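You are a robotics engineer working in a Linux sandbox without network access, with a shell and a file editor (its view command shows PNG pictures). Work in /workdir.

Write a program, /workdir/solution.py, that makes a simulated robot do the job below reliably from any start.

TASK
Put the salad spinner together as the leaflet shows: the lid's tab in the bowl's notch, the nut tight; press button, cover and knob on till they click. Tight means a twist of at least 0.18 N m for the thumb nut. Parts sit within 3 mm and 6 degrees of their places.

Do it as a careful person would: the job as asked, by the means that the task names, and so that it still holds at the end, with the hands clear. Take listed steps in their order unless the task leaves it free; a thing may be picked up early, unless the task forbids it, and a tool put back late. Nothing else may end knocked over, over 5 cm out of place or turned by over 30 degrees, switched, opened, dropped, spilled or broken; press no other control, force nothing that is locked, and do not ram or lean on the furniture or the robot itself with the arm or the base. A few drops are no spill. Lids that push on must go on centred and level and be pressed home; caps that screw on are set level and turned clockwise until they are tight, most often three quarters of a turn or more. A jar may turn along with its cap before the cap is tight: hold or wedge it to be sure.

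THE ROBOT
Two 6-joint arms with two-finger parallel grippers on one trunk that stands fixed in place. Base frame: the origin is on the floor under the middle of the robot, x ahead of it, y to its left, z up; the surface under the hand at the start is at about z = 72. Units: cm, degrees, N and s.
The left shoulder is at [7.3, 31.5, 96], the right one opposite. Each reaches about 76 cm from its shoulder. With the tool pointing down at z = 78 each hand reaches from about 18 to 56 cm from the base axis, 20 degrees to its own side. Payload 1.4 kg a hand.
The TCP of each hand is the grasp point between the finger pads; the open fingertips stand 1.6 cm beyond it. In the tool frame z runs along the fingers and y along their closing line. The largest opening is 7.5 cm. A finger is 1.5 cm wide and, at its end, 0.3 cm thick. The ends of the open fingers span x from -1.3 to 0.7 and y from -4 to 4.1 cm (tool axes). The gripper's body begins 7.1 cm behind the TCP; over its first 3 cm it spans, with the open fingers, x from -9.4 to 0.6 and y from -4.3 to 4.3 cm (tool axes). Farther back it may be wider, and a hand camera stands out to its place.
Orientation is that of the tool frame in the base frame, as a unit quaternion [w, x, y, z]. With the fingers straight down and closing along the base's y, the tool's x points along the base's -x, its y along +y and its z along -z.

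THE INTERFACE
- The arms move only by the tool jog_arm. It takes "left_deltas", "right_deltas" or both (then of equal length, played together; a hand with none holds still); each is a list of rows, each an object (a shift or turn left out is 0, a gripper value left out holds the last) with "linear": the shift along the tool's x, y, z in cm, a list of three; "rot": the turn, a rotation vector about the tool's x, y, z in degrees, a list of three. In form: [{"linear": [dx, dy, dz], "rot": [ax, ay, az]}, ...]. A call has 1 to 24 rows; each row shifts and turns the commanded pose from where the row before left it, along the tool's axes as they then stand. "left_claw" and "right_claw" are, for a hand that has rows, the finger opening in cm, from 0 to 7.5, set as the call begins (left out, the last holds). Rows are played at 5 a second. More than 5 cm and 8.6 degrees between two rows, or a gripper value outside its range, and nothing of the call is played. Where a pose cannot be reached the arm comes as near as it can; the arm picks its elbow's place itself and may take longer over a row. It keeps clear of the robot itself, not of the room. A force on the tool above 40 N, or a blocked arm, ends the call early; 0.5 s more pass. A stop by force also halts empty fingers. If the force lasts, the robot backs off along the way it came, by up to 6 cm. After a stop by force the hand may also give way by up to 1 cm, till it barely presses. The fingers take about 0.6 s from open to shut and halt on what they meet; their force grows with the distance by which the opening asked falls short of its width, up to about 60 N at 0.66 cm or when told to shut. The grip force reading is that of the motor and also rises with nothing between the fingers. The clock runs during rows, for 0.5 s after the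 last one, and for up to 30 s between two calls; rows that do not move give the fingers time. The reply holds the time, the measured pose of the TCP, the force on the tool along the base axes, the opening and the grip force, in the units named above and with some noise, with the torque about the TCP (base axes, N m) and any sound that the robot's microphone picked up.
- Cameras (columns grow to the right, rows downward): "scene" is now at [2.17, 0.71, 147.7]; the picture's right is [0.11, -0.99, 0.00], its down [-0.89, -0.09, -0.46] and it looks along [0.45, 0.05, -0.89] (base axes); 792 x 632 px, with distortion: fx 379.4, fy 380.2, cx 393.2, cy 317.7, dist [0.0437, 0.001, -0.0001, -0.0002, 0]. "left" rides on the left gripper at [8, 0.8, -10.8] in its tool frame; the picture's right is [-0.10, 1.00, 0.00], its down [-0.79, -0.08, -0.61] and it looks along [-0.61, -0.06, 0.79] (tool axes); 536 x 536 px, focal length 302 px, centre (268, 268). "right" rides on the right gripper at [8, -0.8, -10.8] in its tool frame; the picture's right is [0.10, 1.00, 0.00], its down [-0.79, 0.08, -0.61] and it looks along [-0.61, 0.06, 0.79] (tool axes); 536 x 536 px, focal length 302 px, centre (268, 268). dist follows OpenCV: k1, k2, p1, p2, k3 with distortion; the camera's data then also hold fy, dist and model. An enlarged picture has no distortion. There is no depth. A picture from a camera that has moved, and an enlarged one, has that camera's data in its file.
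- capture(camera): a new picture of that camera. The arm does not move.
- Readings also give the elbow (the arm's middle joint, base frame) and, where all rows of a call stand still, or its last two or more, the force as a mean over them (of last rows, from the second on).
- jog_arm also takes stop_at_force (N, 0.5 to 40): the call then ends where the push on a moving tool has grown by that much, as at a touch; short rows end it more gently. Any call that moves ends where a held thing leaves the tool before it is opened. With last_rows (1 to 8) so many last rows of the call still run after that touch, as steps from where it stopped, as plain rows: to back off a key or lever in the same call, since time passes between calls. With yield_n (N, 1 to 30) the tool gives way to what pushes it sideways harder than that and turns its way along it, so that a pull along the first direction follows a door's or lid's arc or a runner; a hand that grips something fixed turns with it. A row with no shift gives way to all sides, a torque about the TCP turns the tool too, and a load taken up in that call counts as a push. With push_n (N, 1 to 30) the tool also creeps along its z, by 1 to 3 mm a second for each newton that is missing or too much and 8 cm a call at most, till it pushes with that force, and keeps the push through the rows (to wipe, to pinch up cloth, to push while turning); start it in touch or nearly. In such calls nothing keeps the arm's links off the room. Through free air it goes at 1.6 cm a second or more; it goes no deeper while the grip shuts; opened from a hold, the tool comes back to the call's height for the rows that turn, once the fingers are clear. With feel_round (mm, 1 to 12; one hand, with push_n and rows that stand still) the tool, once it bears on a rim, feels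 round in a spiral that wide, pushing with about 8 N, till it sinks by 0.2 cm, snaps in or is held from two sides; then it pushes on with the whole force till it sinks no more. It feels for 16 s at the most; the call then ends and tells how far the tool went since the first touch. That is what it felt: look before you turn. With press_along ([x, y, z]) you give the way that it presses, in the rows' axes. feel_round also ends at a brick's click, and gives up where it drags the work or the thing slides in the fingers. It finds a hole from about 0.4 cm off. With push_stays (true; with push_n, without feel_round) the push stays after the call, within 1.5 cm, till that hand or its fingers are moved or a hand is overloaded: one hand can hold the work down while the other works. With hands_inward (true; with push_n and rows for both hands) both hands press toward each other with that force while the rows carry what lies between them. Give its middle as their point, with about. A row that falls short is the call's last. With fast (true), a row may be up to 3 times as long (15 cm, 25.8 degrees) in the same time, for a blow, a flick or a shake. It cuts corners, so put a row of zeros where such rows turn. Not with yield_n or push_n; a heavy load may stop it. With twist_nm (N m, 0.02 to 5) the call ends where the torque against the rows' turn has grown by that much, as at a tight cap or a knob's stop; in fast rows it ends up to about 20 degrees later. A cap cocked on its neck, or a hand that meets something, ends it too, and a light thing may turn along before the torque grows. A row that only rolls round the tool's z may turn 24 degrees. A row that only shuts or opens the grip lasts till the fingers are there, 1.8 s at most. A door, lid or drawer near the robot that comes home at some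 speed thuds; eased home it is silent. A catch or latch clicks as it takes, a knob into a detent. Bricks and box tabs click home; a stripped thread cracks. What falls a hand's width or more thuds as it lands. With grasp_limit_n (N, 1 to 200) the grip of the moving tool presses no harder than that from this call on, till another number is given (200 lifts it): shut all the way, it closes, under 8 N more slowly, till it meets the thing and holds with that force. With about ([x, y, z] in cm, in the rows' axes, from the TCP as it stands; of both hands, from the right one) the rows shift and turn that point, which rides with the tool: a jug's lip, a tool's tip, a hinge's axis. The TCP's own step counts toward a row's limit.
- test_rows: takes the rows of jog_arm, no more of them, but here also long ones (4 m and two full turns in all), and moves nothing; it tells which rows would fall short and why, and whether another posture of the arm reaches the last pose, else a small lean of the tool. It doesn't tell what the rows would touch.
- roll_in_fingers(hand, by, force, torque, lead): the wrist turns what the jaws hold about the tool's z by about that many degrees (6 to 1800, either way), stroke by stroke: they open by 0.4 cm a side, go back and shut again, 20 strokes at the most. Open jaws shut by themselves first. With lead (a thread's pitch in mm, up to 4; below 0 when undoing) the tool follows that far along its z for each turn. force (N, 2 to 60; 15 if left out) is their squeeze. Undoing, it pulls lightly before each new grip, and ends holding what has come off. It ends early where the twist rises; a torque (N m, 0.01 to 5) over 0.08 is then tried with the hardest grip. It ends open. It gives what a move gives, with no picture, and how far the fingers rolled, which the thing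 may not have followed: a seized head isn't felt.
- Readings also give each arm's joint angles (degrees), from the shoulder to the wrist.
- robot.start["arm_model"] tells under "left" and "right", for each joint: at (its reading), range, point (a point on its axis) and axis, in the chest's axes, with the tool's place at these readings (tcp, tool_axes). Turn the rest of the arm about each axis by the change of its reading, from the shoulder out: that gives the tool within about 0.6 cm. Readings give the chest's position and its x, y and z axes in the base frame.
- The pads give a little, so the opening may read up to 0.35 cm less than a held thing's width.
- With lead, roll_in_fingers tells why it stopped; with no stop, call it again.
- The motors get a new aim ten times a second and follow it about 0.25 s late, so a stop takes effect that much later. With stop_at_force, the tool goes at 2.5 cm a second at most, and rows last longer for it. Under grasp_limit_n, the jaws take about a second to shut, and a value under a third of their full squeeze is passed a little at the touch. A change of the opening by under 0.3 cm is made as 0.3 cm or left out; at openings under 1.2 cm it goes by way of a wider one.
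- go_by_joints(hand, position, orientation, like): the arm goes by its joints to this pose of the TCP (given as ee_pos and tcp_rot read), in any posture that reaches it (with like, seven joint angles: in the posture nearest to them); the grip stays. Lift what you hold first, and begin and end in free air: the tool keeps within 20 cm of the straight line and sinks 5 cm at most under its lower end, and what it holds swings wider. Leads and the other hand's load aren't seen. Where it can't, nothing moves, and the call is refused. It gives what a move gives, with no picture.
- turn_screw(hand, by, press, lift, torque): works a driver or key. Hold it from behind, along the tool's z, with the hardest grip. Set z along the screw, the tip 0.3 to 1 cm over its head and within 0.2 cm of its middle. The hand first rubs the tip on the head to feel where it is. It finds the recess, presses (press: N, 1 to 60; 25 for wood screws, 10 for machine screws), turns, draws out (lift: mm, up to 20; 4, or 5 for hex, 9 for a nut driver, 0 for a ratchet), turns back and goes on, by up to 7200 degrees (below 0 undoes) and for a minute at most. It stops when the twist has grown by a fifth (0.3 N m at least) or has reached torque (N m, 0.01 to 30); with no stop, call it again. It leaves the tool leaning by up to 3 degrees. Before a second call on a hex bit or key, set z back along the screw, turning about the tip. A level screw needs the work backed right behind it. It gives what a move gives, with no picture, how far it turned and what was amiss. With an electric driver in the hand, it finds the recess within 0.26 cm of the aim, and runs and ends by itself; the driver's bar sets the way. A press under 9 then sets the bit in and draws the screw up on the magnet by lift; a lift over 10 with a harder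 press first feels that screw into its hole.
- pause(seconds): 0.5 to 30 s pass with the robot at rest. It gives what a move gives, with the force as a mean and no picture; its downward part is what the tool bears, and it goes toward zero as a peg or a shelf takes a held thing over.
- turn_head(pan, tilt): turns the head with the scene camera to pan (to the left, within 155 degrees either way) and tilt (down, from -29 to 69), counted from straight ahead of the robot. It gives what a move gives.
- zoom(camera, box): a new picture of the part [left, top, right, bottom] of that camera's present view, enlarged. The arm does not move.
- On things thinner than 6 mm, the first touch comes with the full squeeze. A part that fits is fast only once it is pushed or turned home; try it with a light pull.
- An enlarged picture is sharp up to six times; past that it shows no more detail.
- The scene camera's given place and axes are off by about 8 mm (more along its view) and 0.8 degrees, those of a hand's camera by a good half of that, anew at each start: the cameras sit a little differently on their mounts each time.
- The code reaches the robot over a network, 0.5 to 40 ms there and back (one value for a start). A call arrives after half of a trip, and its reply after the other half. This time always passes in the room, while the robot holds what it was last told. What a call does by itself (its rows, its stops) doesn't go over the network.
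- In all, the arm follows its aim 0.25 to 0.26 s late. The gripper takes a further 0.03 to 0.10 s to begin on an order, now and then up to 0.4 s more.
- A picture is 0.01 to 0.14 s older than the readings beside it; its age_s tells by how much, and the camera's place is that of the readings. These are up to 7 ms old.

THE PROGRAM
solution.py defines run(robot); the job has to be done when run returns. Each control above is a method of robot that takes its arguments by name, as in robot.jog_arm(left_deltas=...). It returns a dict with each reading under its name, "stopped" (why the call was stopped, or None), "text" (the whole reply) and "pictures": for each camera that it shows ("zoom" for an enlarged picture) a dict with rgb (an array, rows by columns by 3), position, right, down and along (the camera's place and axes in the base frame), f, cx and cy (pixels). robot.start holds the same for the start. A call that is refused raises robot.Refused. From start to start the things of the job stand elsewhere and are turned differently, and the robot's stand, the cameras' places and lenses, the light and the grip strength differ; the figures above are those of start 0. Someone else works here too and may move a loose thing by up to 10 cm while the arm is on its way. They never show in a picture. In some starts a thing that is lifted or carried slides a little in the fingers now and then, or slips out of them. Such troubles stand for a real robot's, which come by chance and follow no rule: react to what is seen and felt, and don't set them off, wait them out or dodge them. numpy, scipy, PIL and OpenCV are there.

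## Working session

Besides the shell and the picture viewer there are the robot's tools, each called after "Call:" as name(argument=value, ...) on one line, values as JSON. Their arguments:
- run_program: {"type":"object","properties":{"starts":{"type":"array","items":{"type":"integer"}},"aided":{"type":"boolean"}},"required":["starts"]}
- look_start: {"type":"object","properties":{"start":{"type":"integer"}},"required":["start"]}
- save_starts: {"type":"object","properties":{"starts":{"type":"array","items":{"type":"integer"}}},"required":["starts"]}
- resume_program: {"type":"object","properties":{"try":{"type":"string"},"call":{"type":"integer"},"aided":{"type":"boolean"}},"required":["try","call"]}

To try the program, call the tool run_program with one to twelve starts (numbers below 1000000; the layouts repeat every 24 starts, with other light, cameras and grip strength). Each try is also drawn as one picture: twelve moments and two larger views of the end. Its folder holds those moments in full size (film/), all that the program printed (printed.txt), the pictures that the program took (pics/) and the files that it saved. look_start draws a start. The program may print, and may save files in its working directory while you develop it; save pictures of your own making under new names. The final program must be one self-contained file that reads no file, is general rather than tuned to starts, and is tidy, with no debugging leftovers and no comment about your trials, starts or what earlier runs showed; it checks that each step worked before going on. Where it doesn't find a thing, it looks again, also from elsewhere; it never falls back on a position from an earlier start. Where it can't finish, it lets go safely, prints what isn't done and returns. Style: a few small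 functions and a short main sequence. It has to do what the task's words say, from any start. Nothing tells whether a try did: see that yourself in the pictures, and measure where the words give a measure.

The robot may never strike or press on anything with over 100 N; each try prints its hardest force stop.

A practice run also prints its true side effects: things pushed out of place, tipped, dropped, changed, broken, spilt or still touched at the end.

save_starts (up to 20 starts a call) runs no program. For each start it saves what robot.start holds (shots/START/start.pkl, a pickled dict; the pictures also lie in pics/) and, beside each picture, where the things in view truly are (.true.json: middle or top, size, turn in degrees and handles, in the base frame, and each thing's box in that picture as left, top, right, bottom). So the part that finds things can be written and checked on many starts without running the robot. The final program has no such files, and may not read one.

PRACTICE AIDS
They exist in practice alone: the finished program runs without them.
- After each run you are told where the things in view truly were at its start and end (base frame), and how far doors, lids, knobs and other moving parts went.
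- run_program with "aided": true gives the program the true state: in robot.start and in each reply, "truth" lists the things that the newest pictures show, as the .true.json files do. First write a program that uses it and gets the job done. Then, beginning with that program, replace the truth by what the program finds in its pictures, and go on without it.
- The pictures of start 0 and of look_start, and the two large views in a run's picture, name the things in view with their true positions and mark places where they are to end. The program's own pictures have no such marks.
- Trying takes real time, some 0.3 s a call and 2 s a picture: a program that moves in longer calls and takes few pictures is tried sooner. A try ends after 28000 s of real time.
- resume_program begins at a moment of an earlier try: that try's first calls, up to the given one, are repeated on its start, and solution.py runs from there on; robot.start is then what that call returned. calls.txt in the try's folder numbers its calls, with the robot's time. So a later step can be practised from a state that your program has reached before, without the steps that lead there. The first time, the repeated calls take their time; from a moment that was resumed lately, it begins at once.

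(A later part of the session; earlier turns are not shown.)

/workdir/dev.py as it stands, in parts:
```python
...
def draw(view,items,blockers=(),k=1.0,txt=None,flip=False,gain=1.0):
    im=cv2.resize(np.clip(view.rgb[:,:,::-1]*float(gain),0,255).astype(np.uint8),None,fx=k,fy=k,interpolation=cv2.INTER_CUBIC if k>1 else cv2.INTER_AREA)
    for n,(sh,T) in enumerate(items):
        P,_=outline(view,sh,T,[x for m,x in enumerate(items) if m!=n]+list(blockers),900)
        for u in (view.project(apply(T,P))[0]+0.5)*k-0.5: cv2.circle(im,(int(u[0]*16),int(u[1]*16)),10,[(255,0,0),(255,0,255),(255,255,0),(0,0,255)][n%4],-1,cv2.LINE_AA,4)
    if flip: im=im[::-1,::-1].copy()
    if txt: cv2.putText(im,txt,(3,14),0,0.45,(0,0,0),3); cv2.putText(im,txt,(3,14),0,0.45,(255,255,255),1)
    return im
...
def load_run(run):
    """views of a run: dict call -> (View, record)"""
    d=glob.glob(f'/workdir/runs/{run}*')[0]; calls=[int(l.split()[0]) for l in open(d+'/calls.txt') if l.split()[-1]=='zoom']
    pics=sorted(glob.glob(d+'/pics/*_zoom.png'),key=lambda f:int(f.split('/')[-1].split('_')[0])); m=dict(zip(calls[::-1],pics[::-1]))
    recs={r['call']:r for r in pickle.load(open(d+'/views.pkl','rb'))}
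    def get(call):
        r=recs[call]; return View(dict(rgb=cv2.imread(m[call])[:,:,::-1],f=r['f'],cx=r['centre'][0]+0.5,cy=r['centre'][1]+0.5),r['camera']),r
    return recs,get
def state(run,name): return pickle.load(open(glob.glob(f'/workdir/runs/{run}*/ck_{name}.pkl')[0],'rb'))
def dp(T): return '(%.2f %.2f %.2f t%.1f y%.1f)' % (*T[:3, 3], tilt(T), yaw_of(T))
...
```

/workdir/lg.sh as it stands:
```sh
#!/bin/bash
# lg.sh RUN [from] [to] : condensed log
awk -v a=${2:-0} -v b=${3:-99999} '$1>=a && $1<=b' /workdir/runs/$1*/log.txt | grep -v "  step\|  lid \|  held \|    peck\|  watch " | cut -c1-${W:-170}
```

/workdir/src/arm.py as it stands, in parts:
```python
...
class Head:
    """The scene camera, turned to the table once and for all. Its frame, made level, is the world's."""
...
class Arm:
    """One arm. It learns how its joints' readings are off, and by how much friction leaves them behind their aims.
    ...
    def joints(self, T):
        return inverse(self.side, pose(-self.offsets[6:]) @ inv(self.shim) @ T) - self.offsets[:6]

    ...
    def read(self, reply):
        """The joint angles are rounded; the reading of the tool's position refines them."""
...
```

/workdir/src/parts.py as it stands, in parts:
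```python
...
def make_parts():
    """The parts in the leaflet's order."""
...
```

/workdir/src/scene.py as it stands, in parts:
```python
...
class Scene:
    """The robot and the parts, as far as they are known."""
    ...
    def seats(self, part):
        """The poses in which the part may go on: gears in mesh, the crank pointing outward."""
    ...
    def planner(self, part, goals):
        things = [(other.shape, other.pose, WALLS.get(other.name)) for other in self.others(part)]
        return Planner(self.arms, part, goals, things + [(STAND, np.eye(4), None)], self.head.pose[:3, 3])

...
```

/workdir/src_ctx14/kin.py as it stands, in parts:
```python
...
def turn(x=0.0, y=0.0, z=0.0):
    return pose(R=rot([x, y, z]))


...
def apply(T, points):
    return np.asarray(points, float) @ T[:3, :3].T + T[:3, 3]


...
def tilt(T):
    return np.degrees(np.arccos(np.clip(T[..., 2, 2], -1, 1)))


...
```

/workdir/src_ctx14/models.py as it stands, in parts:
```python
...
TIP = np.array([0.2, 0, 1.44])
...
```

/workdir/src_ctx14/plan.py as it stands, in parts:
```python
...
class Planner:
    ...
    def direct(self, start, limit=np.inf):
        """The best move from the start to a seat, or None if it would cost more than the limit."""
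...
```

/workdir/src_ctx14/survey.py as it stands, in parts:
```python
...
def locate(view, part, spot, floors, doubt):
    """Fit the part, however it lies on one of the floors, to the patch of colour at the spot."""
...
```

Call:
run_program(starts=[184,185,186,187,188,189,190,191,192,193,194,195])

```text
start 184: the program ran to its end; ended at 163 s after 132 calls; force stops 0; side effects: none; picture: runs/070_start184/film.png
truly, at the start (base frame, cm): spinner basket middle [59.4, -21.4, 76.5], turned 8.0 degrees; drive plate middle [53.6, -41.7, 75.2], turned 85.0 degrees; spinner lid middle [55.9, 28.7, 76.0], turned -89.0 degrees; bearing bush middle [39.8, 25.0, 73.5], turned -81.0 degrees; small gear middle [37.6, 31.2, 73.6], turned 8.0 degrees; large gear middle [38.4, 37.4, 74.6], turned 43.0 degrees; crank arm middle [39.4, -23.9, 74.1], turned -172.0 degrees; brake button middle [36.8, 47.0, 74.0], turned 89.0 degrees; gear cover middle [37.7, -9.0, 74.1], turned 6.0 degrees; thumb nut middle [38.0, -38.5, 73.5], turned 55.0 degrees; crank knob middle [53.1, 47.0, 74.0], turned 34.0 degrees; spinner bowl middle [55.0, 3.0, 76.9], turned -90.0 degrees; right drying board middle [51.4, -29.6, 72.4], turned -89.0 degrees; left drying board middle [51.5, 33.7, 72.4], turned -89.0 degrees
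truly, at the end (base frame, cm): spinner basket middle [55.9, 1.0, 81.4], turned 25.0 degrees; drive plate middle [53.6, -41.7, 75.2], turned 85.0 degrees; spinner lid middle [55.9, 28.7, 76.0], turned -89.0 degrees; bearing bush middle [39.8, 25.0, 73.5], turned -81.0 degrees; small gear middle [37.6, 31.2, 73.6], turned 8.0 degrees; large gear middle [38.4, 37.4, 74.6], turned 43.0 degrees; crank arm middle [39.4, -23.9, 74.1], turned -172.0 degrees; brake button middle [36.8, 47.0, 74.0], turned 89.0 degrees; gear cover middle [37.7, -9.0, 74.1], turned 6.0 degrees; thumb nut middle [38.0, -38.5, 73.5], turned 55.0 degrees; crank knob middle [53.1, 47.0, 74.0], turned 34.0 degrees; left drying board middle [51.5, 33.7, 72.4], turned -89.0 degrees
The basket: the right arm stopped in row 15 (right hand): the held thing left the tool; the commanded pose is now the measured one. Trying again.
Stopped: the basket is nowhere to be seen
Not done: basket, drive plate, lid, bush, small gear, large gear, button, cover, crank, nut, knob, tightening the nut
real time 305 s, cpu 51 s, calls 132

start 185: the program ran to its end; ended at 1453 s after 1119 calls; force stops 0; side effects: none; picture: runs/070_start185/film.png
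truly, at the start (base frame, cm): spinner basket middle [55.7, -23.3, 76.5], turned -84.0 degrees; drive plate middle [67.4, -44.3, 75.2], turned 155.0 degrees; spinner lid middle [60.5, 24.1, 76.0], turned -88.0 degrees; bearing bush middle [45.2, 16.2, 73.5], turned -88.0 degrees; small gear middle [49.3, 40.1, 73.6], turned 11.0 degrees; large gear middle [45.5, 27.8, 74.6], turned -60.0 degrees; crank arm middle [38.0, -36.5, 74.1], turned -80.0 degrees; brake button middle [37.1, 31.0, 73.2], turned -144.0 degrees; gear cover middle [35.8, -18.5, 74.3], turned 147.0 degrees; thumb nut middle [39.0, -53.2, 73.3], turned -19.0 degrees; crank knob middle [61.0, 37.1, 74.0], turned 50.0 degrees; right drying board middle [52.4, -33.7, 72.4], turned -84.0 degrees; left drying board middle [56.1, 29.0, 72.4], turned -88.0 degrees
truly, at the end (base frame, cm): spinner basket middle [54.4, -2.4, 76.6], turned -55.0 degrees; spinner lid middle [54.1, -2.5, 84.4], turned -89.0 degrees; bearing bush middle [54.4, -2.5, 82.3], turned -117.0 degrees; small gear middle [54.4, -2.4, 83.9], turned -52.0 degrees; large gear middle [54.4, -5.9, 84.8], turned -92.0 degrees; crank arm middle [54.2, -8.5, 87.0], turned -95.0 degrees; brake button middle [54.3, 3.5, 83.5], turned -172.0 degrees; gear cover middle [54.4, -4.5, 83.8], turned -89.0 degrees; thumb nut middle [54.4, -5.9, 87.3], turned -25.0 degrees; crank knob middle [54.0, -11.4, 88.2], turned -110.0 degrees
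The spinner is together.
real time 1668 s, cpu 167 s, calls 1119

start 186: the program ran to its end; ended at 1444 s after 1105 calls; force stops 0; side effects: none; picture: runs/070_start186/film.png
truly, at the start (base frame, cm): spinner basket middle [57.4, -23.5, 76.5], turned -90.0 degrees; drive plate middle [64.6, -43.5, 75.2], turned 97.0 degrees; spinner lid middle [56.8, 20.5, 76.0], turned -90.0 degrees; bearing bush middle [40.7, 17.1, 73.5], turned 160.0 degrees; small gear middle [37.1, 26.0, 73.4], turned -10.0 degrees; large gear middle [41.4, 34.1, 74.6], turned 56.0 degrees; crank arm middle [36.8, -23.2, 73.9], turned 132.0 degrees; brake button middle [36.4, 11.9, 73.2], turned -6.0 degrees; gear cover middle [36.8, -5.5, 73.6], turned 164.0 degrees; thumb nut middle [36.3, -41.0, 72.7], turned -95.0 degrees; crank knob middle [61.3, 35.2, 74.0], turned -76.0 degrees; spinner bowl middle [55.0, -2.0, 76.9], turned -90.0 degrees
truly, at the end (base frame, cm): spinner basket middle [54.6, -2.5, 76.6], turned -61.0 degrees; spinner lid middle [54.3, -2.4, 84.4], turned -92.0 degrees; bearing bush middle [54.5, -2.4, 82.3], turned 151.0 degrees; small gear middle [54.5, -2.4, 83.9], turned -115.0 degrees; large gear middle [54.4, -5.9, 84.8], turned -8.0 degrees; crank arm middle [53.9, -8.5, 87.0], turned -101.0 degrees; brake button middle [54.7, 3.6, 83.5], turned -8.0 degrees; gear cover middle [54.4, -4.5, 83.8], turned -92.0 degrees; thumb nut middle [54.4, -5.9, 87.3], turned -64.0 degrees; crank knob middle [53.3, -11.4, 88.3], turned -68.0 degrees
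The lid: it is not where it was. Trying again.
The spinner is together.
real time 1657 s, cpu 182 s, calls 1105

start 187: the program ran to its end; ended at 1487 s after 1118 calls; force stops 0; side effects: none; picture: runs/070_start187/film.png
truly, at the start (base frame, cm): spinner basket middle [59.4, -27.2, 76.5], turned 3.0 degrees; drive plate middle [57.0, -48.0, 75.2], turned -90.0 degrees; spinner lid middle [61.1, 14.9, 76.0], turned 4.0 degrees; bearing bush middle [36.6, 29.0, 73.1], turned -94.0 degrees; small gear middle [38.6, 11.5, 73.6], turned 47.0 degrees; large gear middle [43.3, 24.3, 74.6], turned -138.0 degrees; crank arm middle [40.8, -40.7, 74.1], turned 67.0 degrees; brake button middle [41.4, 37.4, 73.2], turned -48.0 degrees; gear cover middle [36.0, -24.3, 74.2], turned -107.0 degrees; thumb nut middle [37.0, -53.5, 73.3], turned 145.0 degrees; crank knob middle [57.6, 32.2, 74.0], turned 153.0 degrees; spinner bowl middle [55.0, -7.0, 76.9], turned -90.0 degrees; right drying board middle [52.5, -38.0, 72.4], turned -90.0 degrees; left drying board middle [52.5, 20.5, 72.4], turned -90.0 degrees
truly, at the end (base frame, cm): spinner basket middle [54.5, -7.5, 76.6], turned 17.0 degrees; spinner lid middle [54.3, -7.5, 84.4], turned -93.0 degrees; bearing bush middle [54.4, -7.5, 82.3], turned 137.0 degrees; small gear middle [54.5, -7.5, 83.9], turned -24.0 degrees; large gear middle [54.3, -11.0, 84.8], turned 171.0 degrees; crank arm middle [53.8, -13.6, 87.0], turned -102.0 degrees; brake button middle [54.8, -1.5, 83.5], turned 173.0 degrees; gear cover middle [54.4, -9.5, 83.8], turned -92.0 degrees; thumb nut middle [54.3, -11.0, 87.3], turned 158.0 degrees; crank knob middle [53.1, -16.4, 88.3], turned 176.0 degrees
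The spinner is together.
real time 1693 s, cpu 175 s, calls 1118

start 188: the program ran to its end; ended at 1598 s after 1252 calls; force stops 0; side effects: none; picture: runs/070_start188/film.png
truly, at the start (base frame, cm): spinner basket middle [62.9, -29.5, 76.5], turned -93.0 degrees; drive plate middle [71.1, -52.3, 75.2], turned 148.0 degrees; spinner lid middle [64.4, 18.3, 76.0], turned -80.0 degrees; bearing bush middle [45.3, 6.4, 72.7], turned -85.0 degrees; small gear middle [49.2, 15.2, 73.6], turned -80.0 degrees; large gear middle [43.0, 20.1, 74.2], turned 89.0 degrees; crank arm middle [42.2, -39.1, 73.9], turned -121.0 degrees; brake button middle [49.8, 31.4, 74.0], turned 135.0 degrees; gear cover middle [42.0, -12.7, 73.6], turned -78.0 degrees; thumb nut middle [41.9, -52.2, 73.2], turned 113.0 degrees; crank knob middle [55.0, 35.3, 74.0], turned 162.0 degrees; right drying board middle [58.0, -39.3, 72.4], turned -93.0 degrees
truly, at the end (base frame, cm): spinner basket middle [59.5, -6.6, 76.6], turned -110.0 degrees; spinner lid middle [59.3, -6.7, 84.4], turned -106.0 degrees; small gear middle [59.4, -6.6, 83.9], turned -104.0 degrees; large gear middle [58.6, -10.1, 84.8], turned 79.0 degrees; crank arm middle [58.2, -12.7, 87.0], turned -99.0 degrees; brake button middle [61.1, -1.0, 83.5], turned 87.0 degrees; gear cover middle [58.9, -8.7, 83.8], turned -106.0 degrees; thumb nut middle [58.5, -10.1, 87.3], turned 108.0 degrees; crank knob middle [57.8, -15.6, 88.3], turned -91.0 degrees
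The basket: it is not where it was. Trying again.
The spinner is together.
real time 1838 s, cpu 210 s, calls 1252

start 189: the program ran to its end; ended at 1414 s after 1092 calls; force stops 0; side effects: none; picture: runs/070_start189/film.png
truly, at the start (base frame, cm): spinner basket middle [57.8, -15.1, 76.5], turned 10.0 degrees; drive plate middle [55.1, -36.5, 75.2], turned 93.0 degrees; spinner lid middle [60.9, 33.5, 76.0], turned -87.0 degrees; bearing bush middle [44.8, 48.8, 73.5], turned -99.0 degrees; small gear middle [38.3, 31.6, 73.6], turned 27.0 degrees; large gear middle [42.2, 39.6, 74.6], turned -96.0 degrees; crank arm middle [41.1, -42.9, 74.1], turned 6.0 degrees; brake button middle [36.4, 20.8, 73.2], turned -27.0 degrees; gear cover middle [36.0, -5.1, 74.1], turned 56.0 degrees; thumb nut middle [39.6, -36.9, 73.5], turned 141.0 degrees; crank knob middle [58.2, 48.8, 74.0], turned 91.0 degrees; spinner bowl middle [55.0, 8.0, 76.9], turned -90.0 degrees; right drying board middle [51.0, -23.6, 72.4], turned -87.0 degrees; left drying board middle [53.0, 36.0, 72.4], turned -96.0 degrees
truly, at the end (base frame, cm): spinner basket middle [54.7, 7.9, 76.6], turned 32.0 degrees; drive plate middle [54.7, 7.9, 82.1], turned 151.0 degrees; spinner lid middle [54.5, 7.8, 84.4], turned -89.0 degrees; bearing bush middle [54.7, 7.8, 82.3], turned 162.0 degrees; small gear middle [54.7, 7.9, 83.9], turned -22.0 degrees; large gear middle [54.7, 4.3, 84.8], turned 174.0 degrees; crank arm middle [54.4, 1.7, 87.0], turned -99.0 degrees; brake button middle [54.6, 13.8, 83.5], turned -23.0 degrees; gear cover middle [54.7, 5.7, 83.8], turned -89.0 degrees; thumb nut middle [54.7, 4.3, 87.3], turned 175.0 degrees; crank knob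 middle [53.9, -1.1, 88.3], turned -43.0 degrees
The spinner is together.
real time 1700 s, cpu 163 s, calls 1092

start 190: the program ran to its end; ended at 1428 s after 1081 calls; force stops 0; side effects: none; picture: runs/070_start190/film.png
truly, at the start (base frame, cm): spinner basket middle [56.9, -17.6, 76.5], turned -90.0 degrees; drive plate middle [56.9, -37.6, 75.2], turned -90.0 degrees; spinner lid middle [57.6, 24.5, 76.0], turned -89.0 degrees; bearing bush middle [43.8, 45.5, 73.1], turned 41.0 degrees; small gear middle [40.7, 24.3, 73.6], turned 81.0 degrees; large gear middle [39.5, 31.2, 74.6], turned -169.0 degrees; crank arm middle [41.6, -26.6, 74.1], turned -90.0 degrees; brake button middle [43.3, 38.7, 74.0], turned -104.0 degrees; gear cover middle [37.7, -15.7, 74.4], turned -138.0 degrees; thumb nut middle [36.8, -34.0, 73.2], turned 147.0 degrees; crank knob middle [64.0, 38.2, 74.0], turned -71.0 degrees; spinner bowl middle [55.0, 3.0, 76.9], turned -90.0 degrees; right drying board middle [52.4, -27.6, 72.4], turned -90.0 degrees; left drying board middle [53.3, 29.5, 72.4], turned -89.0 degrees
truly, at the end (base frame, cm): spinner basket middle [54.4, 2.7, 76.6], turned -69.0 degrees; drive plate middle [54.4, 2.7, 82.1], turned -59.0 degrees; spinner lid middle [54.2, 2.7, 84.4], turned -89.0 degrees; bearing bush middle [54.4, 2.7, 82.3], turned -71.0 degrees; small gear middle [54.4, 2.7, 83.9], turned 38.0 degrees; large gear middle [54.5, -0.8, 84.8], turned 179.0 degrees; crank arm middle [54.6, -3.4, 87.0], turned -87.0 degrees; brake button middle [54.3, 8.7, 83.5], turned -150.0 degrees; gear cover middle [54.4, 0.6, 83.8], turned -89.0 degrees; thumb nut middle [54.4, -0.8, 87.3], turned -162.0 degrees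; crank knob middle [54.8, -6.3, 88.3], turned -25.0 degrees
The spinner is together.
real time 1666 s, cpu 179 s, calls 1081

start 191: the program ran to its end; ended at 1479 s after 1140 calls; force stops 0; side effects: none; picture: runs/070_start191/film.png
truly, at the start (base frame, cm): spinner basket middle [56.1, -18.6, 76.5], turned -89.0 degrees; drive plate middle [60.9, -41.1, 75.2], turned -176.0 degrees; spinner lid middle [56.7, 26.2, 76.0], turned -101.0 degrees; bearing bush middle [35.6, 21.7, 73.1], turned 179.0 degrees; small gear middle [43.5, 26.6, 73.6], turned -52.0 degrees; large gear middle [38.2, 38.6, 74.3], turned 143.0 degrees; crank arm middle [40.3, -33.0, 74.1], turned 44.0 degrees; brake button middle [47.7, 41.0, 74.0], turned -3.0 degrees; gear cover middle [38.7, 2.5, 73.6], turned 74.0 degrees; thumb nut middle [37.7, -42.3, 73.5], turned 153.0 degrees; crank knob middle [55.3, 44.5, 74.0], turned 7.0 degrees; left drying board middle [53.4, 31.9, 72.4], turned -101.0 degrees; spinner bowl middle [55.0, 3.0, 76.9], turned -90.0 degrees; right drying board middle [51.8, -28.7, 72.4], turned -89.0 degrees
truly, at the end (base frame, cm): spinner basket middle [54.5, 2.6, 76.6], turned -63.0 degrees; spinner lid middle [54.2, 2.6, 84.4], turned -90.0 degrees; bearing bush middle [54.4, 2.6, 82.3], turned 146.0 degrees; small gear middle [54.5, 2.6, 83.9], turned -112.0 degrees; large gear middle [54.5, -0.9, 84.8], turned 84.0 degrees; crank arm middle [54.0, -3.4, 87.0], turned -100.0 degrees; brake button middle [54.5, 8.6, 83.5], turned -48.0 degrees; gear cover middle [54.4, 0.5, 83.8], turned -90.0 degrees; thumb nut middle [54.4, -0.9, 87.3], turned 180.0 degrees; crank knob middle [53.6, -6.3, 88.3], turned -153.0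 degrees
The spinner is together.
real time 1673 s, cpu 177 s, calls 1140

start 192: the program ran to its end; ended at 1308 s after 1039 calls; force stops 0; side effects: none; picture: runs/070_start192/film.png
truly, at the start (base frame, cm): spinner basket middle [58.3, -13.8, 76.5], turned -86.0 degrees; drive plate middle [57.7, -37.7, 75.2], turned 83.0 degrees; spinner lid middle [56.3, 30.5, 76.0], turned -94.0 degrees; bearing bush middle [38.3, 24.3, 73.5], turned 130.0 degrees; small gear middle [44.7, 45.8, 73.6], turned -143.0 degrees; large gear middle [38.6, 40.0, 74.6], turned -15.0 degrees; crank arm middle [37.7, -18.5, 73.8], turned -67.0 degrees; brake button middle [31.4, 53.2, 73.2], turned 22.0 degrees; gear cover middle [39.3, 8.0, 73.6], turned -76.0 degrees; thumb nut middle [41.1, -39.5, 73.5], turned -150.0 degrees; crank knob middle [57.4, 45.3, 74.0], turned 139.0 degrees; left drying board middle [52.4, 35.8, 72.4], turned -94.0 degrees; spinner bowl middle [55.0, 8.0, 76.9], turned -90.0 degrees; right drying board middle [54.5, -24.1, 72.4], turned -86.0 degrees
truly, at the end (base frame, cm): spinner basket middle [55.1, 7.7, 76.6], turned -70.0 degrees; spinner lid middle [54.8, 7.8, 84.4], turned -91.0 degrees; bearing bush middle [55.1, 7.7, 82.3], turned 116.0 degrees; small gear middle [55.0, 7.7, 83.9], turned -151.0 degrees; large gear middle [55.0, 4.3, 84.8], turned -89.0 degrees; crank arm middle [55.2, 1.7, 87.0], turned -86.0 degrees; brake button middle [55.2, 13.8, 83.5], turned 10.0 degrees; gear cover middle [55.0, 5.7, 83.8], turned -91.0 degrees; thumb nut middle [55.0, 4.3, 87.3], turned -139.0 degrees; crank knob middle [55.5, -1.2, 88.3], turned -17.0 degrees
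The spinner is together.
real time 1582 s, cpu 163 s, calls 1039

start 193: the program ran to its end; ended at 1378 s after 1045 calls; force stops 0; side effects: none; picture: runs/070_start193/film.png
truly, at the start (base frame, cm): spinner basket middle [55.0, -19.8, 76.5], turned -90.0 degrees; drive plate middle [61.4, -40.7, 75.2], turned 12.0 degrees; spinner lid middle [56.0, 27.3, 76.0], turned -91.0 degrees; bearing bush middle [40.0, 21.2, 73.5], turned 5.0 degrees; small gear middle [39.4, 28.9, 73.6], turned 3.0 degrees; large gear middle [37.4, 36.5, 74.6], turned 102.0 degrees; crank arm middle [38.7, -26.1, 74.1], turned 97.0 degrees; brake button middle [40.1, 47.0, 74.0], turned 83.0 degrees; gear cover middle [35.4, -2.0, 73.6], turned -58.0 degrees; thumb nut middle [36.5, -39.2, 73.5], turned 119.0 degrees; crank knob middle [63.5, 40.7, 74.0], turned 8.0 degrees; right drying board middle [50.5, -29.8, 72.4], turned -90.0 degrees; left drying board middle [51.8, 32.4, 72.4], turned -91.0 degrees
truly, at the end (base frame, cm): spinner basket middle [54.6, 2.7, 76.6], turned -86.0 degrees; spinner lid middle [54.5, 2.6, 84.4], turned -92.0 degrees; bearing bush middle [54.6, 2.7, 82.3], turned -36.0 degrees; small gear middle [54.7, 2.7, 83.9], turned -33.0 degrees; large gear middle [54.6, -0.9, 84.8], turned 91.0 degrees; crank arm middle [54.8, -3.5, 87.0], turned -86.0 degrees; brake button middle [54.9, 8.6, 83.5], turned 23.0 degrees; gear cover middle [54.6, 0.6, 83.8], turned -93.0 degrees; thumb nut middle [54.5, -0.8, 87.3], turned 139.0 degrees; crank knob middle [55.0, -6.4, 88.2], turned -58.0 degrees
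The basket: it is not where it was. Trying again.
The spinner is together.
real time 1609 s, cpu 169 s, calls 1045

start 194: the program ran to its end; ended at 1563 s after 1259 calls; force stops 0; side effects: none; picture: runs/070_start194/film.png
truly, at the start (base frame, cm): spinner basket middle [55.1, -19.3, 76.5], turned -89.0 degrees; drive plate middle [60.6, -42.5, 75.2], turned -135.0 degrees; spinner lid middle [58.3, 26.8, 76.0], turned -87.0 degrees; bearing bush middle [38.2, 30.0, 73.1], turned -29.0 degrees; small gear middle [38.5, 20.0, 73.3], turned -87.0 degrees; large gear middle [37.1, 45.7, 74.3], turned 8.0 degrees; crank arm middle [40.4, -25.5, 74.1], turned 146.0 degrees; brake button middle [43.8, 44.2, 74.0], turned -34.0 degrees; gear cover middle [35.9, 7.0, 73.6], turned 134.0 degrees; thumb nut middle [37.4, -43.0, 73.5], turned -26.0 degrees; crank knob middle [51.5, 39.9, 74.0], turned 47.0 degrees; left drying board middle [53.8, 31.5, 72.4], turned -87.0 degrees; right drying board middle [50.8, -29.4, 72.4], turned -89.0 degrees; spinner bowl middle [55.0, 3.0, 76.9], turned -90.0 degrees
truly, at the end (base frame, cm): spinner basket middle [54.5, 2.5, 76.6], turned -65.0 degrees; spinner lid middle [54.3, 2.5, 84.4], turned -92.0 degrees; bearing bush middle [54.6, 2.5, 82.3], turned -74.0 degrees; small gear middle [54.5, 2.6, 83.9], turned -91.0 degrees; large gear middle [54.4, -1.0, 84.8], turned -92.0 degrees; crank arm middle [54.5, -3.6, 87.0], turned -90.0 degrees; brake button middle [54.7, 8.5, 83.5], turned -75.0 degrees; gear cover middle [54.4, 0.4, 83.8], turned -92.0 degrees; thumb nut middle [54.4, -1.0, 87.3], turned 12.0 degrees; crank knob middle [54.5, -6.5, 88.3], turned 130.0 degrees
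The spinner is together.
real time 1816 s, cpu 216 s, calls 1259

start 195: the program ran to its end; ended at 1470 s after 1107 calls; force stops 0; side effects: none; picture: runs/070_start195/film.png
truly, at the start (base frame, cm): spinner basket middle [55.9, -24.8, 76.5], turned -88.0 degrees; drive plate middle [58.2, -47.4, 75.2], turned 20.0 degrees; spinner lid middle [56.7, 22.6, 76.0], turned -87.0 degrees; bearing bush middle [46.0, 42.2, 73.5], turned 64.0 degrees; small gear middle [36.2, 34.1, 73.3], turned 135.0 degrees; large gear middle [40.4, 21.7, 74.6], turned 24.0 degrees; crank arm middle [38.6, -36.1, 74.1], turned 81.0 degrees; brake button middle [37.3, 42.1, 73.2], turned 145.0 degrees; gear cover middle [36.8, -2.8, 73.6], turned 122.0 degrees; thumb nut middle [40.3, -52.9, 73.5], turned 15.0 degrees; left drying board middle [53.1, 28.0, 72.4], turned -81.0 degrees; right drying board middle [51.8, -34.9, 72.4], turned -88.0 degrees; spinner bowl middle [55.0, -2.0, 76.9], turned -90.0 degrees
truly, at the end (base frame, cm): spinner basket middle [54.5, -2.4, 76.6], turned -54.0 degrees; spinner lid middle [54.3, -2.5, 84.4], turned -91.0 degrees; bearing bush middle [54.5, -2.5, 82.3], turned -13.0 degrees; small gear middle [54.5, -2.4, 83.9], turned 61.0 degrees; large gear middle [54.4, -6.0, 84.8], turned -2.0 degrees; crank arm middle [54.5, -8.6, 87.0], turned -89.0 degrees; brake button middle [54.6, 3.5, 83.5], turned 95.0 degrees; gear cover middle [54.5, -4.5, 83.8], turned -91.0 degrees; thumb nut middle [54.4, -5.9, 87.3], turned 56.0 degrees; crank knob middle [54.5, -11.5, 88.3], turned -53.0 degrees
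The spinner is together.
real time 1704 s, cpu 180 s, calls 1107
```

```bash
cd /workdir && W=200 ./lg.sh 070_start184 64 200; grep -h DROP runs/070*/log.txt; python - <<'EOF'
import cv2,glob,numpy as np
fs=sorted(glob.glob('/workdir/runs/070_start184/v0[01]*basket.jpg'))
fs=[f for f in fs if int(f.split('/v')[1][:4])>80][:3]
cv2.imwrite('/workdir/v/a.png',np.hstack([cv2.resize(cv2.imread(f),(600,480)) for f in fs]))
print(fs)
EOF
```

```text
  64   72   bowl 0.81 (54.27 2.87 72.00 t0.6 y-91.8)
  64   72    learn right error [-0.07  0.    0.01  0.36  0.36] offsets [ 0.55 -0.3  -0.07 -1.13 -0.78 -1.2  -1.23 -0.39 -0.08]
  68   80   track bowl 0.77 [-0. -0. -0. -0.  0.  0.]
  68   80   mark (54.22 2.83 72.00 t0.0 y-89.6)
  68   80 == checkpoint survey real 221 cpu 36
  69   80   track bowl 0.78 [-0.  0. -0. -0.  0.  0.]
  69   80   mark (54.22 2.83 72.00 t0.0 y-89.6)
  70   80   refind basket 0.88 (58.88 -21.52 72.78 t0.0 y0.6)
  70   80   plan basket right home cost 0.08 q [  0.15  46.15  -4.68 -74.97   0.7    1.13] [ 24.87  58.97 -29.23 -63.1    3.65   5.3 ] grip [-0.66 -8.22  7.74]
  74   91   sight basket 0.89 (58.89 -21.34 72.77 t0.5 y0.8) [ 0.01  0.18 -0.   -0.37 -0.24  0.  ]
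  78   96   sight basket 0.84 (58.80 -21.40 72.73 t0.5 y1.8) [-0.08 -0.06 -0.04 -0.11  0.12 -0.  ]
  82  100   sight basket 0.78 (58.82 -21.44 72.75 t0.5 y1.3) [ 0.02 -0.05  0.02  0.04 -0.04  0.  ]
  83  101   at grip [-0.02  0.02 -0.03 -0.15 -1.4  -0.43]
  85  104   gripped 0.48 want 0.46 [-0.1  -0.14 -0.13 -0.78 -1.15 -0.36]
  87  107 == checkpoint held basket real 247 cpu 40
  88  111    REPLY jog_arm ['stopped in row 15 (right hand): the held thing left the tool; the commanded pose is now the measured one']
  88  111   MISHAP basket the right arm stopped in row 15 (right hand): the held thing left the tool; the commanded pose is now the measured one
  97  124   track bowl 0.60 [ 0.   -0.    0.   -0.01 -0.01  0.  ]
  97  124   mark (54.22 2.83 72.00 t0.0 y-89.5)
  98  124   refind basket 0.05 (57.41 -23.50 71.78 t1.4 y0.6)
 100  124   find basket [60.3 -1.5 76. ] 0.27 (59.64 0.56 70.22 t0.6 y4.5)
 102  124   find basket [60.3 -1.5 76. ] 0.27 (60.75 0.51 69.02 t1.6 y3.2)
 109  135   find basket [ 75.9 -19.8  76. ] 0.24 (75.59 -22.67 71.22 t3.5 y-1.3)
 110  135   find basket [57.  -6.3 76. ] 0.25 (58.28 -3.93 73.45 t3.9 y2.6)
 114  139   find basket [59.4 -6.  76. ] 0.27 (61.13 -3.23 70.46 t3.1 y-2.9)
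 123  150   find basket [71.4 14.7 76. ] 0.28 (73.04 11.51 72.02 t4.6 y6.6)
 124  150   find basket [54.9  6.9 76. ] 0.28 (54.28 7.19 72.39 t6.6 y-2.5)
 128  155   find basket [63.   4.8 76. ] 0.18 (62.92 0.57 70.28 t9.6 y-1.8)
 132  163   STOPPED the basket is nowhere to be seen
 112  121   DROP 0.79 [-0.23 -0.06 -0.03] 0.01
 116  124   DROP 0.81 [ 0.14 -0.11  0.01] 0.04
 115  127   DROP 0.77 [ 0.11  0.02 -0.05] 0.08
 130  145   DROP 0.82 [-0.07 -0.04  0.02] 0.04
 112  124   DROP 0.74 [ 0.03  0.03 -0.05] 0.05
 119  130   DROP 0.81 [-0.15 -0.04 -0.01] 0.01
 119  129   DROP 0.78 [-0.   -0.04 -0.02] 0.04
 118  125   DROP 0.79 [ 0.2  -0.19 -0.02] 0.04
 120  136   DROP 0.78 [ 0.02 -0.04 -0.  ] 0.05
 123  126   DROP 0.78 [-0.07 -0.06  0.03] 0.05
 112  125   DROP 0.80 [-0.01 -0.06  0.  ] 0.04
['/workdir/runs/070_start184/v0082_sight_basket.jpg', '/workdir/runs/070_start184/v0098_refind_basket.jpg', '/workdir/runs/070_start184/v0100_find_basket.jpg']
```

View /workdir/v/a.png

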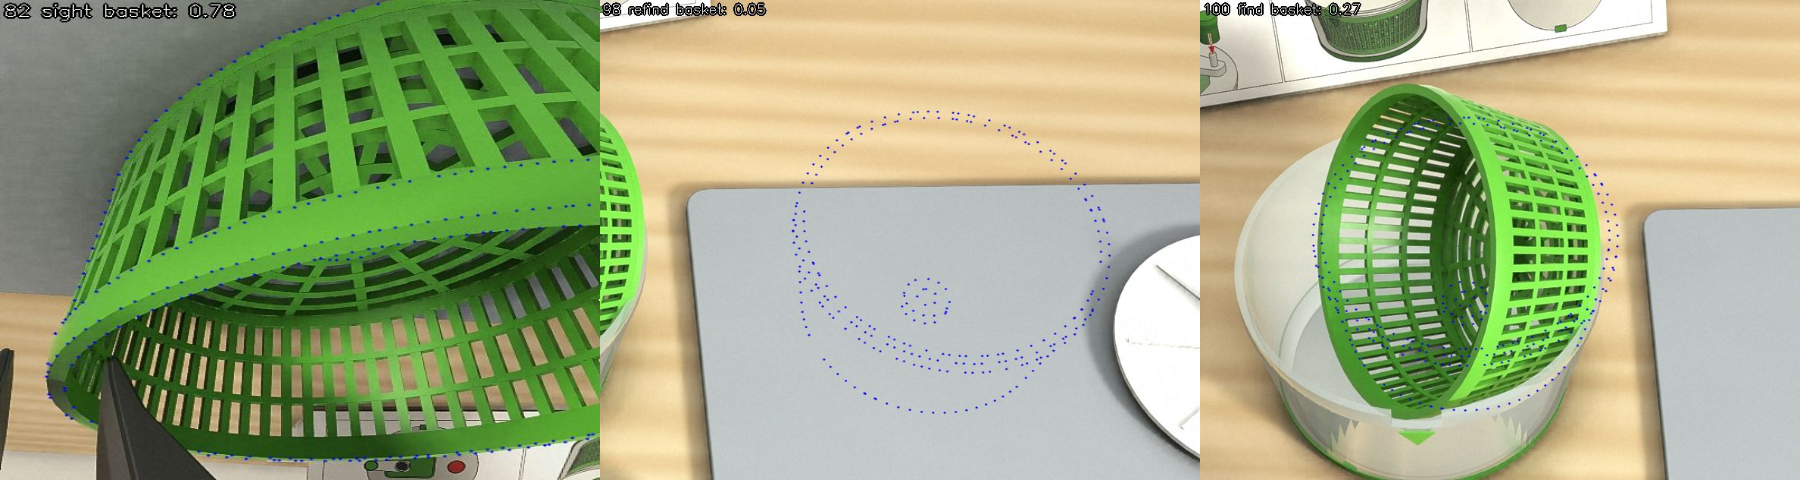

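```bash
cd /workdir && sed -n 95,227p src/vis.py; sed -n 20,60p dev.py
```

```text
    axes = np.array([picture['right'], picture['down'], picture['along']], float).T
    return pose(picture['position'], Rotation.from_matrix(axes).as_matrix())


def cross2(a, b):
    return a[..., 0] * b[..., 1] - a[..., 1] * b[..., 0]


def hidden(view, points, triangles):
    """Which points lie behind any of the triangles."""
    uv, depth = view.project(points)
    corners, depths = view.project(triangles)
    area = cross2(corners[:, 1] - corners[:, 0], corners[:, 2] - corners[:, 0])
    corners, depths, area = corners[area < -1e-6], depths[area < -1e-6], area[area < -1e-6]
    low, high = corners.min(1), corners.max(1)
    u, v = uv[:, :1], uv[:, 1:]
    i, j = np.nonzero((u >= low[:, 0]) & (u <= high[:, 0]) & (v >= low[:, 1]) & (v <= high[:, 1]))
    d = corners[j] - uv[i, None]
    share = cross2(d[:, [1, 2, 0]], d[:, [2, 0, 1]]) / area[j, None]
    covered = (share >= 0).all(1) & ((share / depths[j]).sum(1) * (depth[i] - 0.02) > 1)
    return np.bincount(i[covered], minlength=len(points)) > 0


def outline(view, shape, T, blockers=(), count=700):
    """Points of the shape's creases and contours that the view shows, and their directions."""
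    eye = apply(inv(T), view.eye)
    facing = (shape.normals * (eye - shape.ends[:, :1])).sum(2) > 0
    edges = np.nonzero((facing[:, 0] != facing[:, 1]) | (shape.sharp & facing.any(1)))[0]
    uv = view.project(apply(T, shape.ends[edges]))[0]
    near = ((uv.max(1) > 0) & (uv.min(1) < view.size)).all(1)
    length = np.minimum(np.linalg.norm(uv[:, 1] - uv[:, 0], axis=1), 400) * near + 1e-9
    total = np.cumsum(length)
    steps = np.arange(0.5, count) * total[-1] / count
    k = np.searchsorted(total, steps)
    edges, share = edges[k], (total[k] - steps) / length[k]
    along = shape.ends[edges, 1] - shape.ends[edges, 0]
    points = shape.ends[edges, 0] + along * share[:, None]
    lifted = apply(T, points + 0.012 * unit(shape.normals[edges].sum(1)))
    uv = view.project(lifted)[0]
    seen = ((uv > 3) & (uv < view.size - 4)).all(1)
    for body, place in [*blockers, (shape, T)]:
        seen[seen] = ~hidden(view, lifted[seen], apply(place, body.triangles))
    return points[seen], unit(along[seen])


def edge_offsets(view, points, along, reach):
    """For each point: the edge's normal in the picture, the way to the likeliest edge, its clarity."""
    uv = view.project(points)[0]
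    tangent = unit(view.project(points + 0.01 * along)[0] - uv)
    normal = tangent[:, ::-1] * [1, -1]
    step = max(0.7, reach / 10)
    way = np.arange(-int(2.5 * reach / step) - 3, int(2.5 * reach / step) + 4) * step
    line = uv[:, None] + way[:, None] * normal[:, None]
    sides = [view.sample(line + k * (1.5 + step) * tangent[:, None]) for k in (-1, 0, 1)]
    colour = sum(sides) / 3
    rise = np.linalg.norm(colour[:, 2:] - colour[:, :-2], axis=2) / (2 * step) ** 0.6
    slant = np.linalg.norm(sides[2] - sides[0], axis=2)[:, 2:-2] / (2 * step) ** 0.6
    before, peak, after = rise[:, :-2], rise[:, 1:-1], rise[:, 2:]
    contrast = np.maximum(peak - 0.4 * slant, 0) / (1.2 + 0.012 * colour[:, 2:-2].mean(2))
    clarity = contrast ** 2 / (contrast ** 2 + 1) * ((peak > before) & (peak >= after))
    way = way[2:-2] + 0.5 * step * (after - before) / np.maximum(2 * peak - before - after, 1e-6)
    best = np.argmax(clarity * np.exp(-0.5 * (way / reach) ** 2), axis=1)
    rows = np.arange(len(uv))
    return normal, np.where(clarity[rows, best] > 0, way[rows, best], 0), clarity[rows, best]


def pixel_slopes(view, points, normal, pivot):
    """How far the points move along their normals for a shift, and a turn about the pivot."""
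    p = (points - view.eye) @ view.camera[:3, :3]
    g = np.c_[normal, -(normal * p[:, :2]).sum(1) / p[:, 2]] * (view.f / p[:, 2:]) @ view.camera[:3, :3].T
    return np.c_[g, np.cross(points - pivot, g) * np.radians(1)]


def fit(view, shape, T, blockers=(), reach=(12, 6, 3, 1.5), doubt=(1.0, 10.0), count=700):
    """Draw the pose onto the picture's edges. Gives the share of edges that match, and the pose.

    The doubt (cm and degrees, or one for each base axis) tells how far the first pose may be off."""
    stiffness = np.repeat(1 / np.square(doubt), 6 // len(doubt))
    gone, score = np.zeros(6), 0.0
    for span in reach:
        local, along = outline(view, shape, T, blockers, count)
        if len(local) < 12:
            return 0.0, T
        for _ in range(3):
            points, pivot = apply(T, local), apply(T, shape.middle)
            normal, way, clarity = edge_offsets(view, points, along @ T[:3, :3].T, span)
            slopes, step = pixel_slopes(view, points, normal, pivot), np.zeros(6)
            for scale in (span, 0.6 * span, 0.35 * span):
                weight = clarity / (1 + ((way - slopes @ step) / scale) ** 2) ** 2 / (2 * span) ** 2
                step = np.linalg.solve(slopes.T @ (slopes * weight[:, None]) + np.diag(stiffness),
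                                       slopes.T @ (weight * way) - stiffness * gone)
            T, gone = nudged(T, step, pivot), gone + step
        score = np.mean(clarity * np.exp(-0.5 * ((way - slopes @ step) / (0.6 * span)) ** 2))
    return float(score), T


def edge_maps(view, shrink, liking=None):
    """Clarity of edges in a shrunken picture, one spread map for each of eight directions."""
    small = cv2.resize(view.smooth, None, fx=1 / shrink, fy=1 / shrink, interpolation=cv2.INTER_AREA)
    gx, gy = cv2.Sobel(small, -1, 1, 0) / 4, cv2.Sobel(small, -1, 0, 1) / 4
    xx, yy, xy = (gx * gx).sum(2), (gy * gy).sum(2), (gx * gy).sum(2)
    clarity = (xx + yy) / (xx + yy + (3 + 0.08 * small.mean(2)) ** 2)
    if liking is not None:
        clarity *= 0.5 + 0.5 * cv2.dilate(cv2.resize(liking.astype(np.float32), small.shape[1::-1]), np.ones((3, 3)))
    angle = np.arctan2(2 * xy, xx - yy)
    maps = [clarity * np.maximum(np.cos(angle - k * np.pi / 4), 0) ** 2 for k in range(8)]
    return np.array([cv2.GaussianBlur(cv2.dilate(m.astype(np.float32), np.ones((3, 3))), (0, 0), 1.0) for m in maps])


def search(view, shape, guesses, slack, liking=None, blockers=(), keep=5, doubt=(1.5, 15.0)):
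    """Slide each guess up to slack (cm) across the picture, and fit the best. Gives (score, pose), best first."""
    depth = view.project(apply(guesses[0], shape.middle))[1]
    shrink = max(1.5, shape.radius * view.f / depth / 30)
    span = int(slack * view.f / depth / shrink) + 1
    maps = np.pad(edge_maps(view, shrink, liking), ((0, 0), (span, span + 2), (span, span + 2)))
    windows = np.lib.stride_tricks.sliding_window_view(maps, (2 * span + 1, 2 * span + 1), axis=(1, 2))
    found = []
    for T in guesses:
        local, along = outline(view, shape, T, blockers, 160)
        if len(local) < 10:
            continue
        points = apply(T, local)
        uv = view.project(points)[0]
        way = view.project(points + 0.01 * along @ T[:3, :3].T)[0] - uv
        direction = np.round(np.arctan2(way[:, 0], -way[:, 1]) * 8 / np.pi).astype(int) % 8
        u, v = (uv / shrink).astype(int).T
        scores = windows[direction, v, u].mean(0)
        down, right = np.array(np.unravel_index(scores.argmax(), scores.shape)) - span
        found.append((scores.max(), pose(view.camera[:3, :2] @ [right, down] * shrink * depth / view.f) @ T))
    found.sort(key=first, reverse=True)
    reach = np.geomspace(2.5 * shrink, 1.8, 4)
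    fits = [fit(view, shape, T, blockers, reach, doubt, 350) for T in [T for _, T in found[:keep]] + guesses[:1]]
    return sorted(fits, key=first, reverse=True)
    o=pose(ORI.get(n,(0,0,-t['size'][2]/2))); y=t.get('yaw',-90)
    if not t.get('tilt'): return [pose(t['centre'])@turn(z=y)@o]
    out=[]
    for a in range(0,360,15):
        R=turn(z=a)@turn(y=t['tilt']); b=np.arange(0,360,2.0)
        e=[abs(wrap(np.degrees(np.arctan2(*(R@turn(z=k))[1::-1,0]))-y)) for k in b]
        out.append(pose(t['centre'])@R@turn(z=b[np.argmin(e)])@o)
    return out
def load_run(run):
    """views of a run: dict call -> (View, record)"""
    d=glob.glob(f'/workdir/runs/{run}*')[0]; calls=[int(l.split()[0]) for l in open(d+'/calls.txt') if l.split()[-1]=='zoom']
    pics=sorted(glob.glob(d+'/pics/*_zoom.png'),key=lambda f:int(f.split('/')[-1].split('_')[0])); m=dict(zip(calls[::-1],pics[::-1]))
    recs={r['call']:r for r in pickle.load(open(d+'/views.pkl','rb'))}
    def get(call):
        r=recs[call]; return View(dict(rgb=cv2.imread(m[call])[:,:,::-1],f=r['f'],cx=r['centre'][0]+0.5,cy=r['centre'][1]+0.5),r['camera']),r
    return recs,get
def state(run,name): return pickle.load(open(glob.glob(f'/workdir/runs/{run}*/ck_{name}.pkl')[0],'rb'))
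def dp(T): return '(%.2f %.2f %.2f t%.1f y%.1f)' % (*T[:3, 3], tilt(T), yaw_of(T))
_src('models','parts','survey','arm','plan')
```

```bash
cd /workdir && cat > an72.py <<'EOF'
from dev import *
exec(open("src/scene.py").read()+open("src/job.py").read())
parts=make_parts(); part=parts['basket']
recs,get=load_run('070_start184')
view,r=get(100); spot=np.array([60.3,-1.5,76])
for step in (20,15):
  att=[turn(z=a)@turn(y=t)@turn(z=-a) for t in range(step,181,step) for a in np.linspace(0,360,int(360/step*np.sin(np.radians(t)))+1,endpoint=False)]
  part.attitudes=lambda: att
  for floors in ((72.4,),(73,78)):
    t=time.time(); s,T=locate(view,part,spot,floors,(2,15)); print(step,len(att),floors,'%.2f'%s,dp(T),apply(T,part.shape.middle),apply(T,part.shape.points)[:,2].min(),'%.1f s'%(time.time()-t))
cv2.imwrite('v/a.png',draw(view,[(part.shape,T)]))
pickle.dump(T,open('v/T184.pkl','wb'))
EOF
python an72.py
```

```text
20 107 (72.4,) 0.79 (56.50 -2.23 79.68 t63.2 y-2.8) [55.2   0.8  81.35] 73.3823329597937 1.1 s
20 107 (73, 78) 0.79 (56.49 -2.23 79.68 t63.2 y2.3) [55.2   0.8  81.35] 73.38254857196202 1.5 s
15 188 (72.4,) 0.35 (60.24 -3.77 74.58 t72.9 y-6.0) [59.44 -0.33 75.67] 67.83631551950701 1.8 s
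15 188 (73, 78) 0.57 (57.66 -1.93 78.20 t64.7 y-7.0) [56.44  1.18 79.78] 71.81538622301757 2.8 s
```

View /workdir/v/a.png

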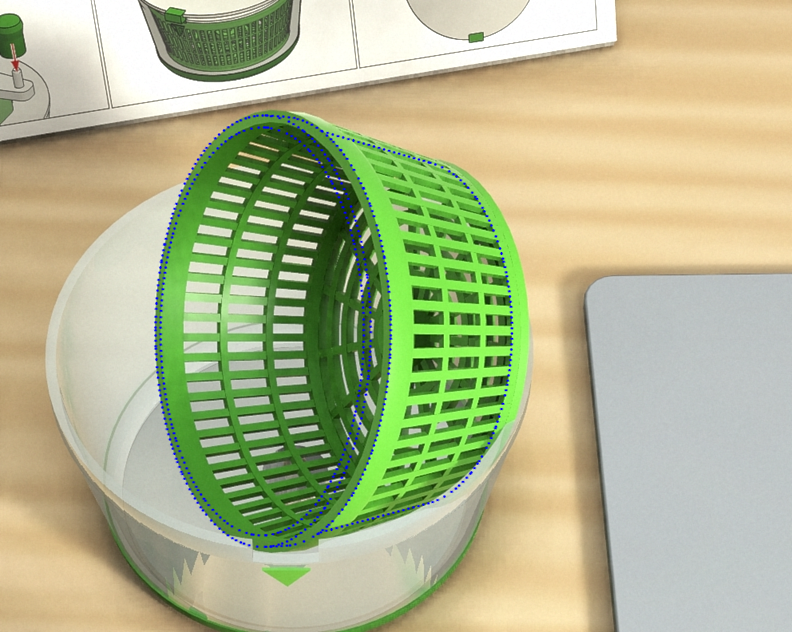

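```bash
cd /workdir && cat > an73.py <<'EOF'
from dev import *
exec(open("src/scene.py").read()+open("src/job.py").read())
def dbg(*a,**k): print(*a)
dbg_pose=dp
def load_scene(run,name):
    ck=state(run,name); sc=Scene.__new__(Scene); sc.parts=make_parts(); sc.arms=[]
    for s in ck['arms']:
        a=Arm.__new__(Arm); vars(a).update(s); a.load=None; sc.arms.append(a)
    for n,s in ck['parts'].items(): vars(sc.parts[n]).update(s)
    sc.bowl,sc.lid,sc.crank=[sc.parts[n] for n in ('bowl','lid','crank')]; sc.head=Head.__new__(Head); sc.head.pose=ck['head'][0]; sc.facing=ck['facing']
    return sc
if __name__=='__main__':
  sc=load_scene('070_start184','survey'); part=sc.parts['basket']
  recs,get=load_run('070_start184'); view,r=get(100); spot=np.array([60.3,-1.5,76]); step=20
  att=[turn(z=a)@turn(y=t)@turn(z=-a) for t in range(step,181,step) for a in np.linspace(0,360,int(360/step*np.sin(np.radians(t)))+1,endpoint=False)]
  part.attitudes=lambda: att
  s,T=locate(view,part,spot,(72.4,),(2,15)); pickle.dump(T,open('v/T184.pkl','wb')); part.pose=T
  pl=sc.planner(part,sc.seats(part)); m=pl.direct(T)
  print(m and (m.cost,m.arm.side,apply(m.grip,TIP),apply(T@m.grip,TIP),(T@m.grip)[:3,:3],m.arm.joints(T@m.grip),m.arm.joints(m.goal@m.grip),tilt(m.goal@m.grip)))
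EOF
python an73.py
```

```text
(np.float64(3.050231197812692), 'right', array([ 5.89, -5.74,  6.36]), array([58.2 ,  0.87, 89.45]), array([[-0.25, -0.47,  0.85],
       [-0.95,  0.26, -0.14],
       [-0.16, -0.84, -0.51]]), array([ 43.61,  59.86, -35.27, -67.9 , -42.86,  45.77]), array([ 24.45,  50.03,  -2.71, -95.66,   4.94,   4.7 ]), np.float64(130.02461076626048))
```

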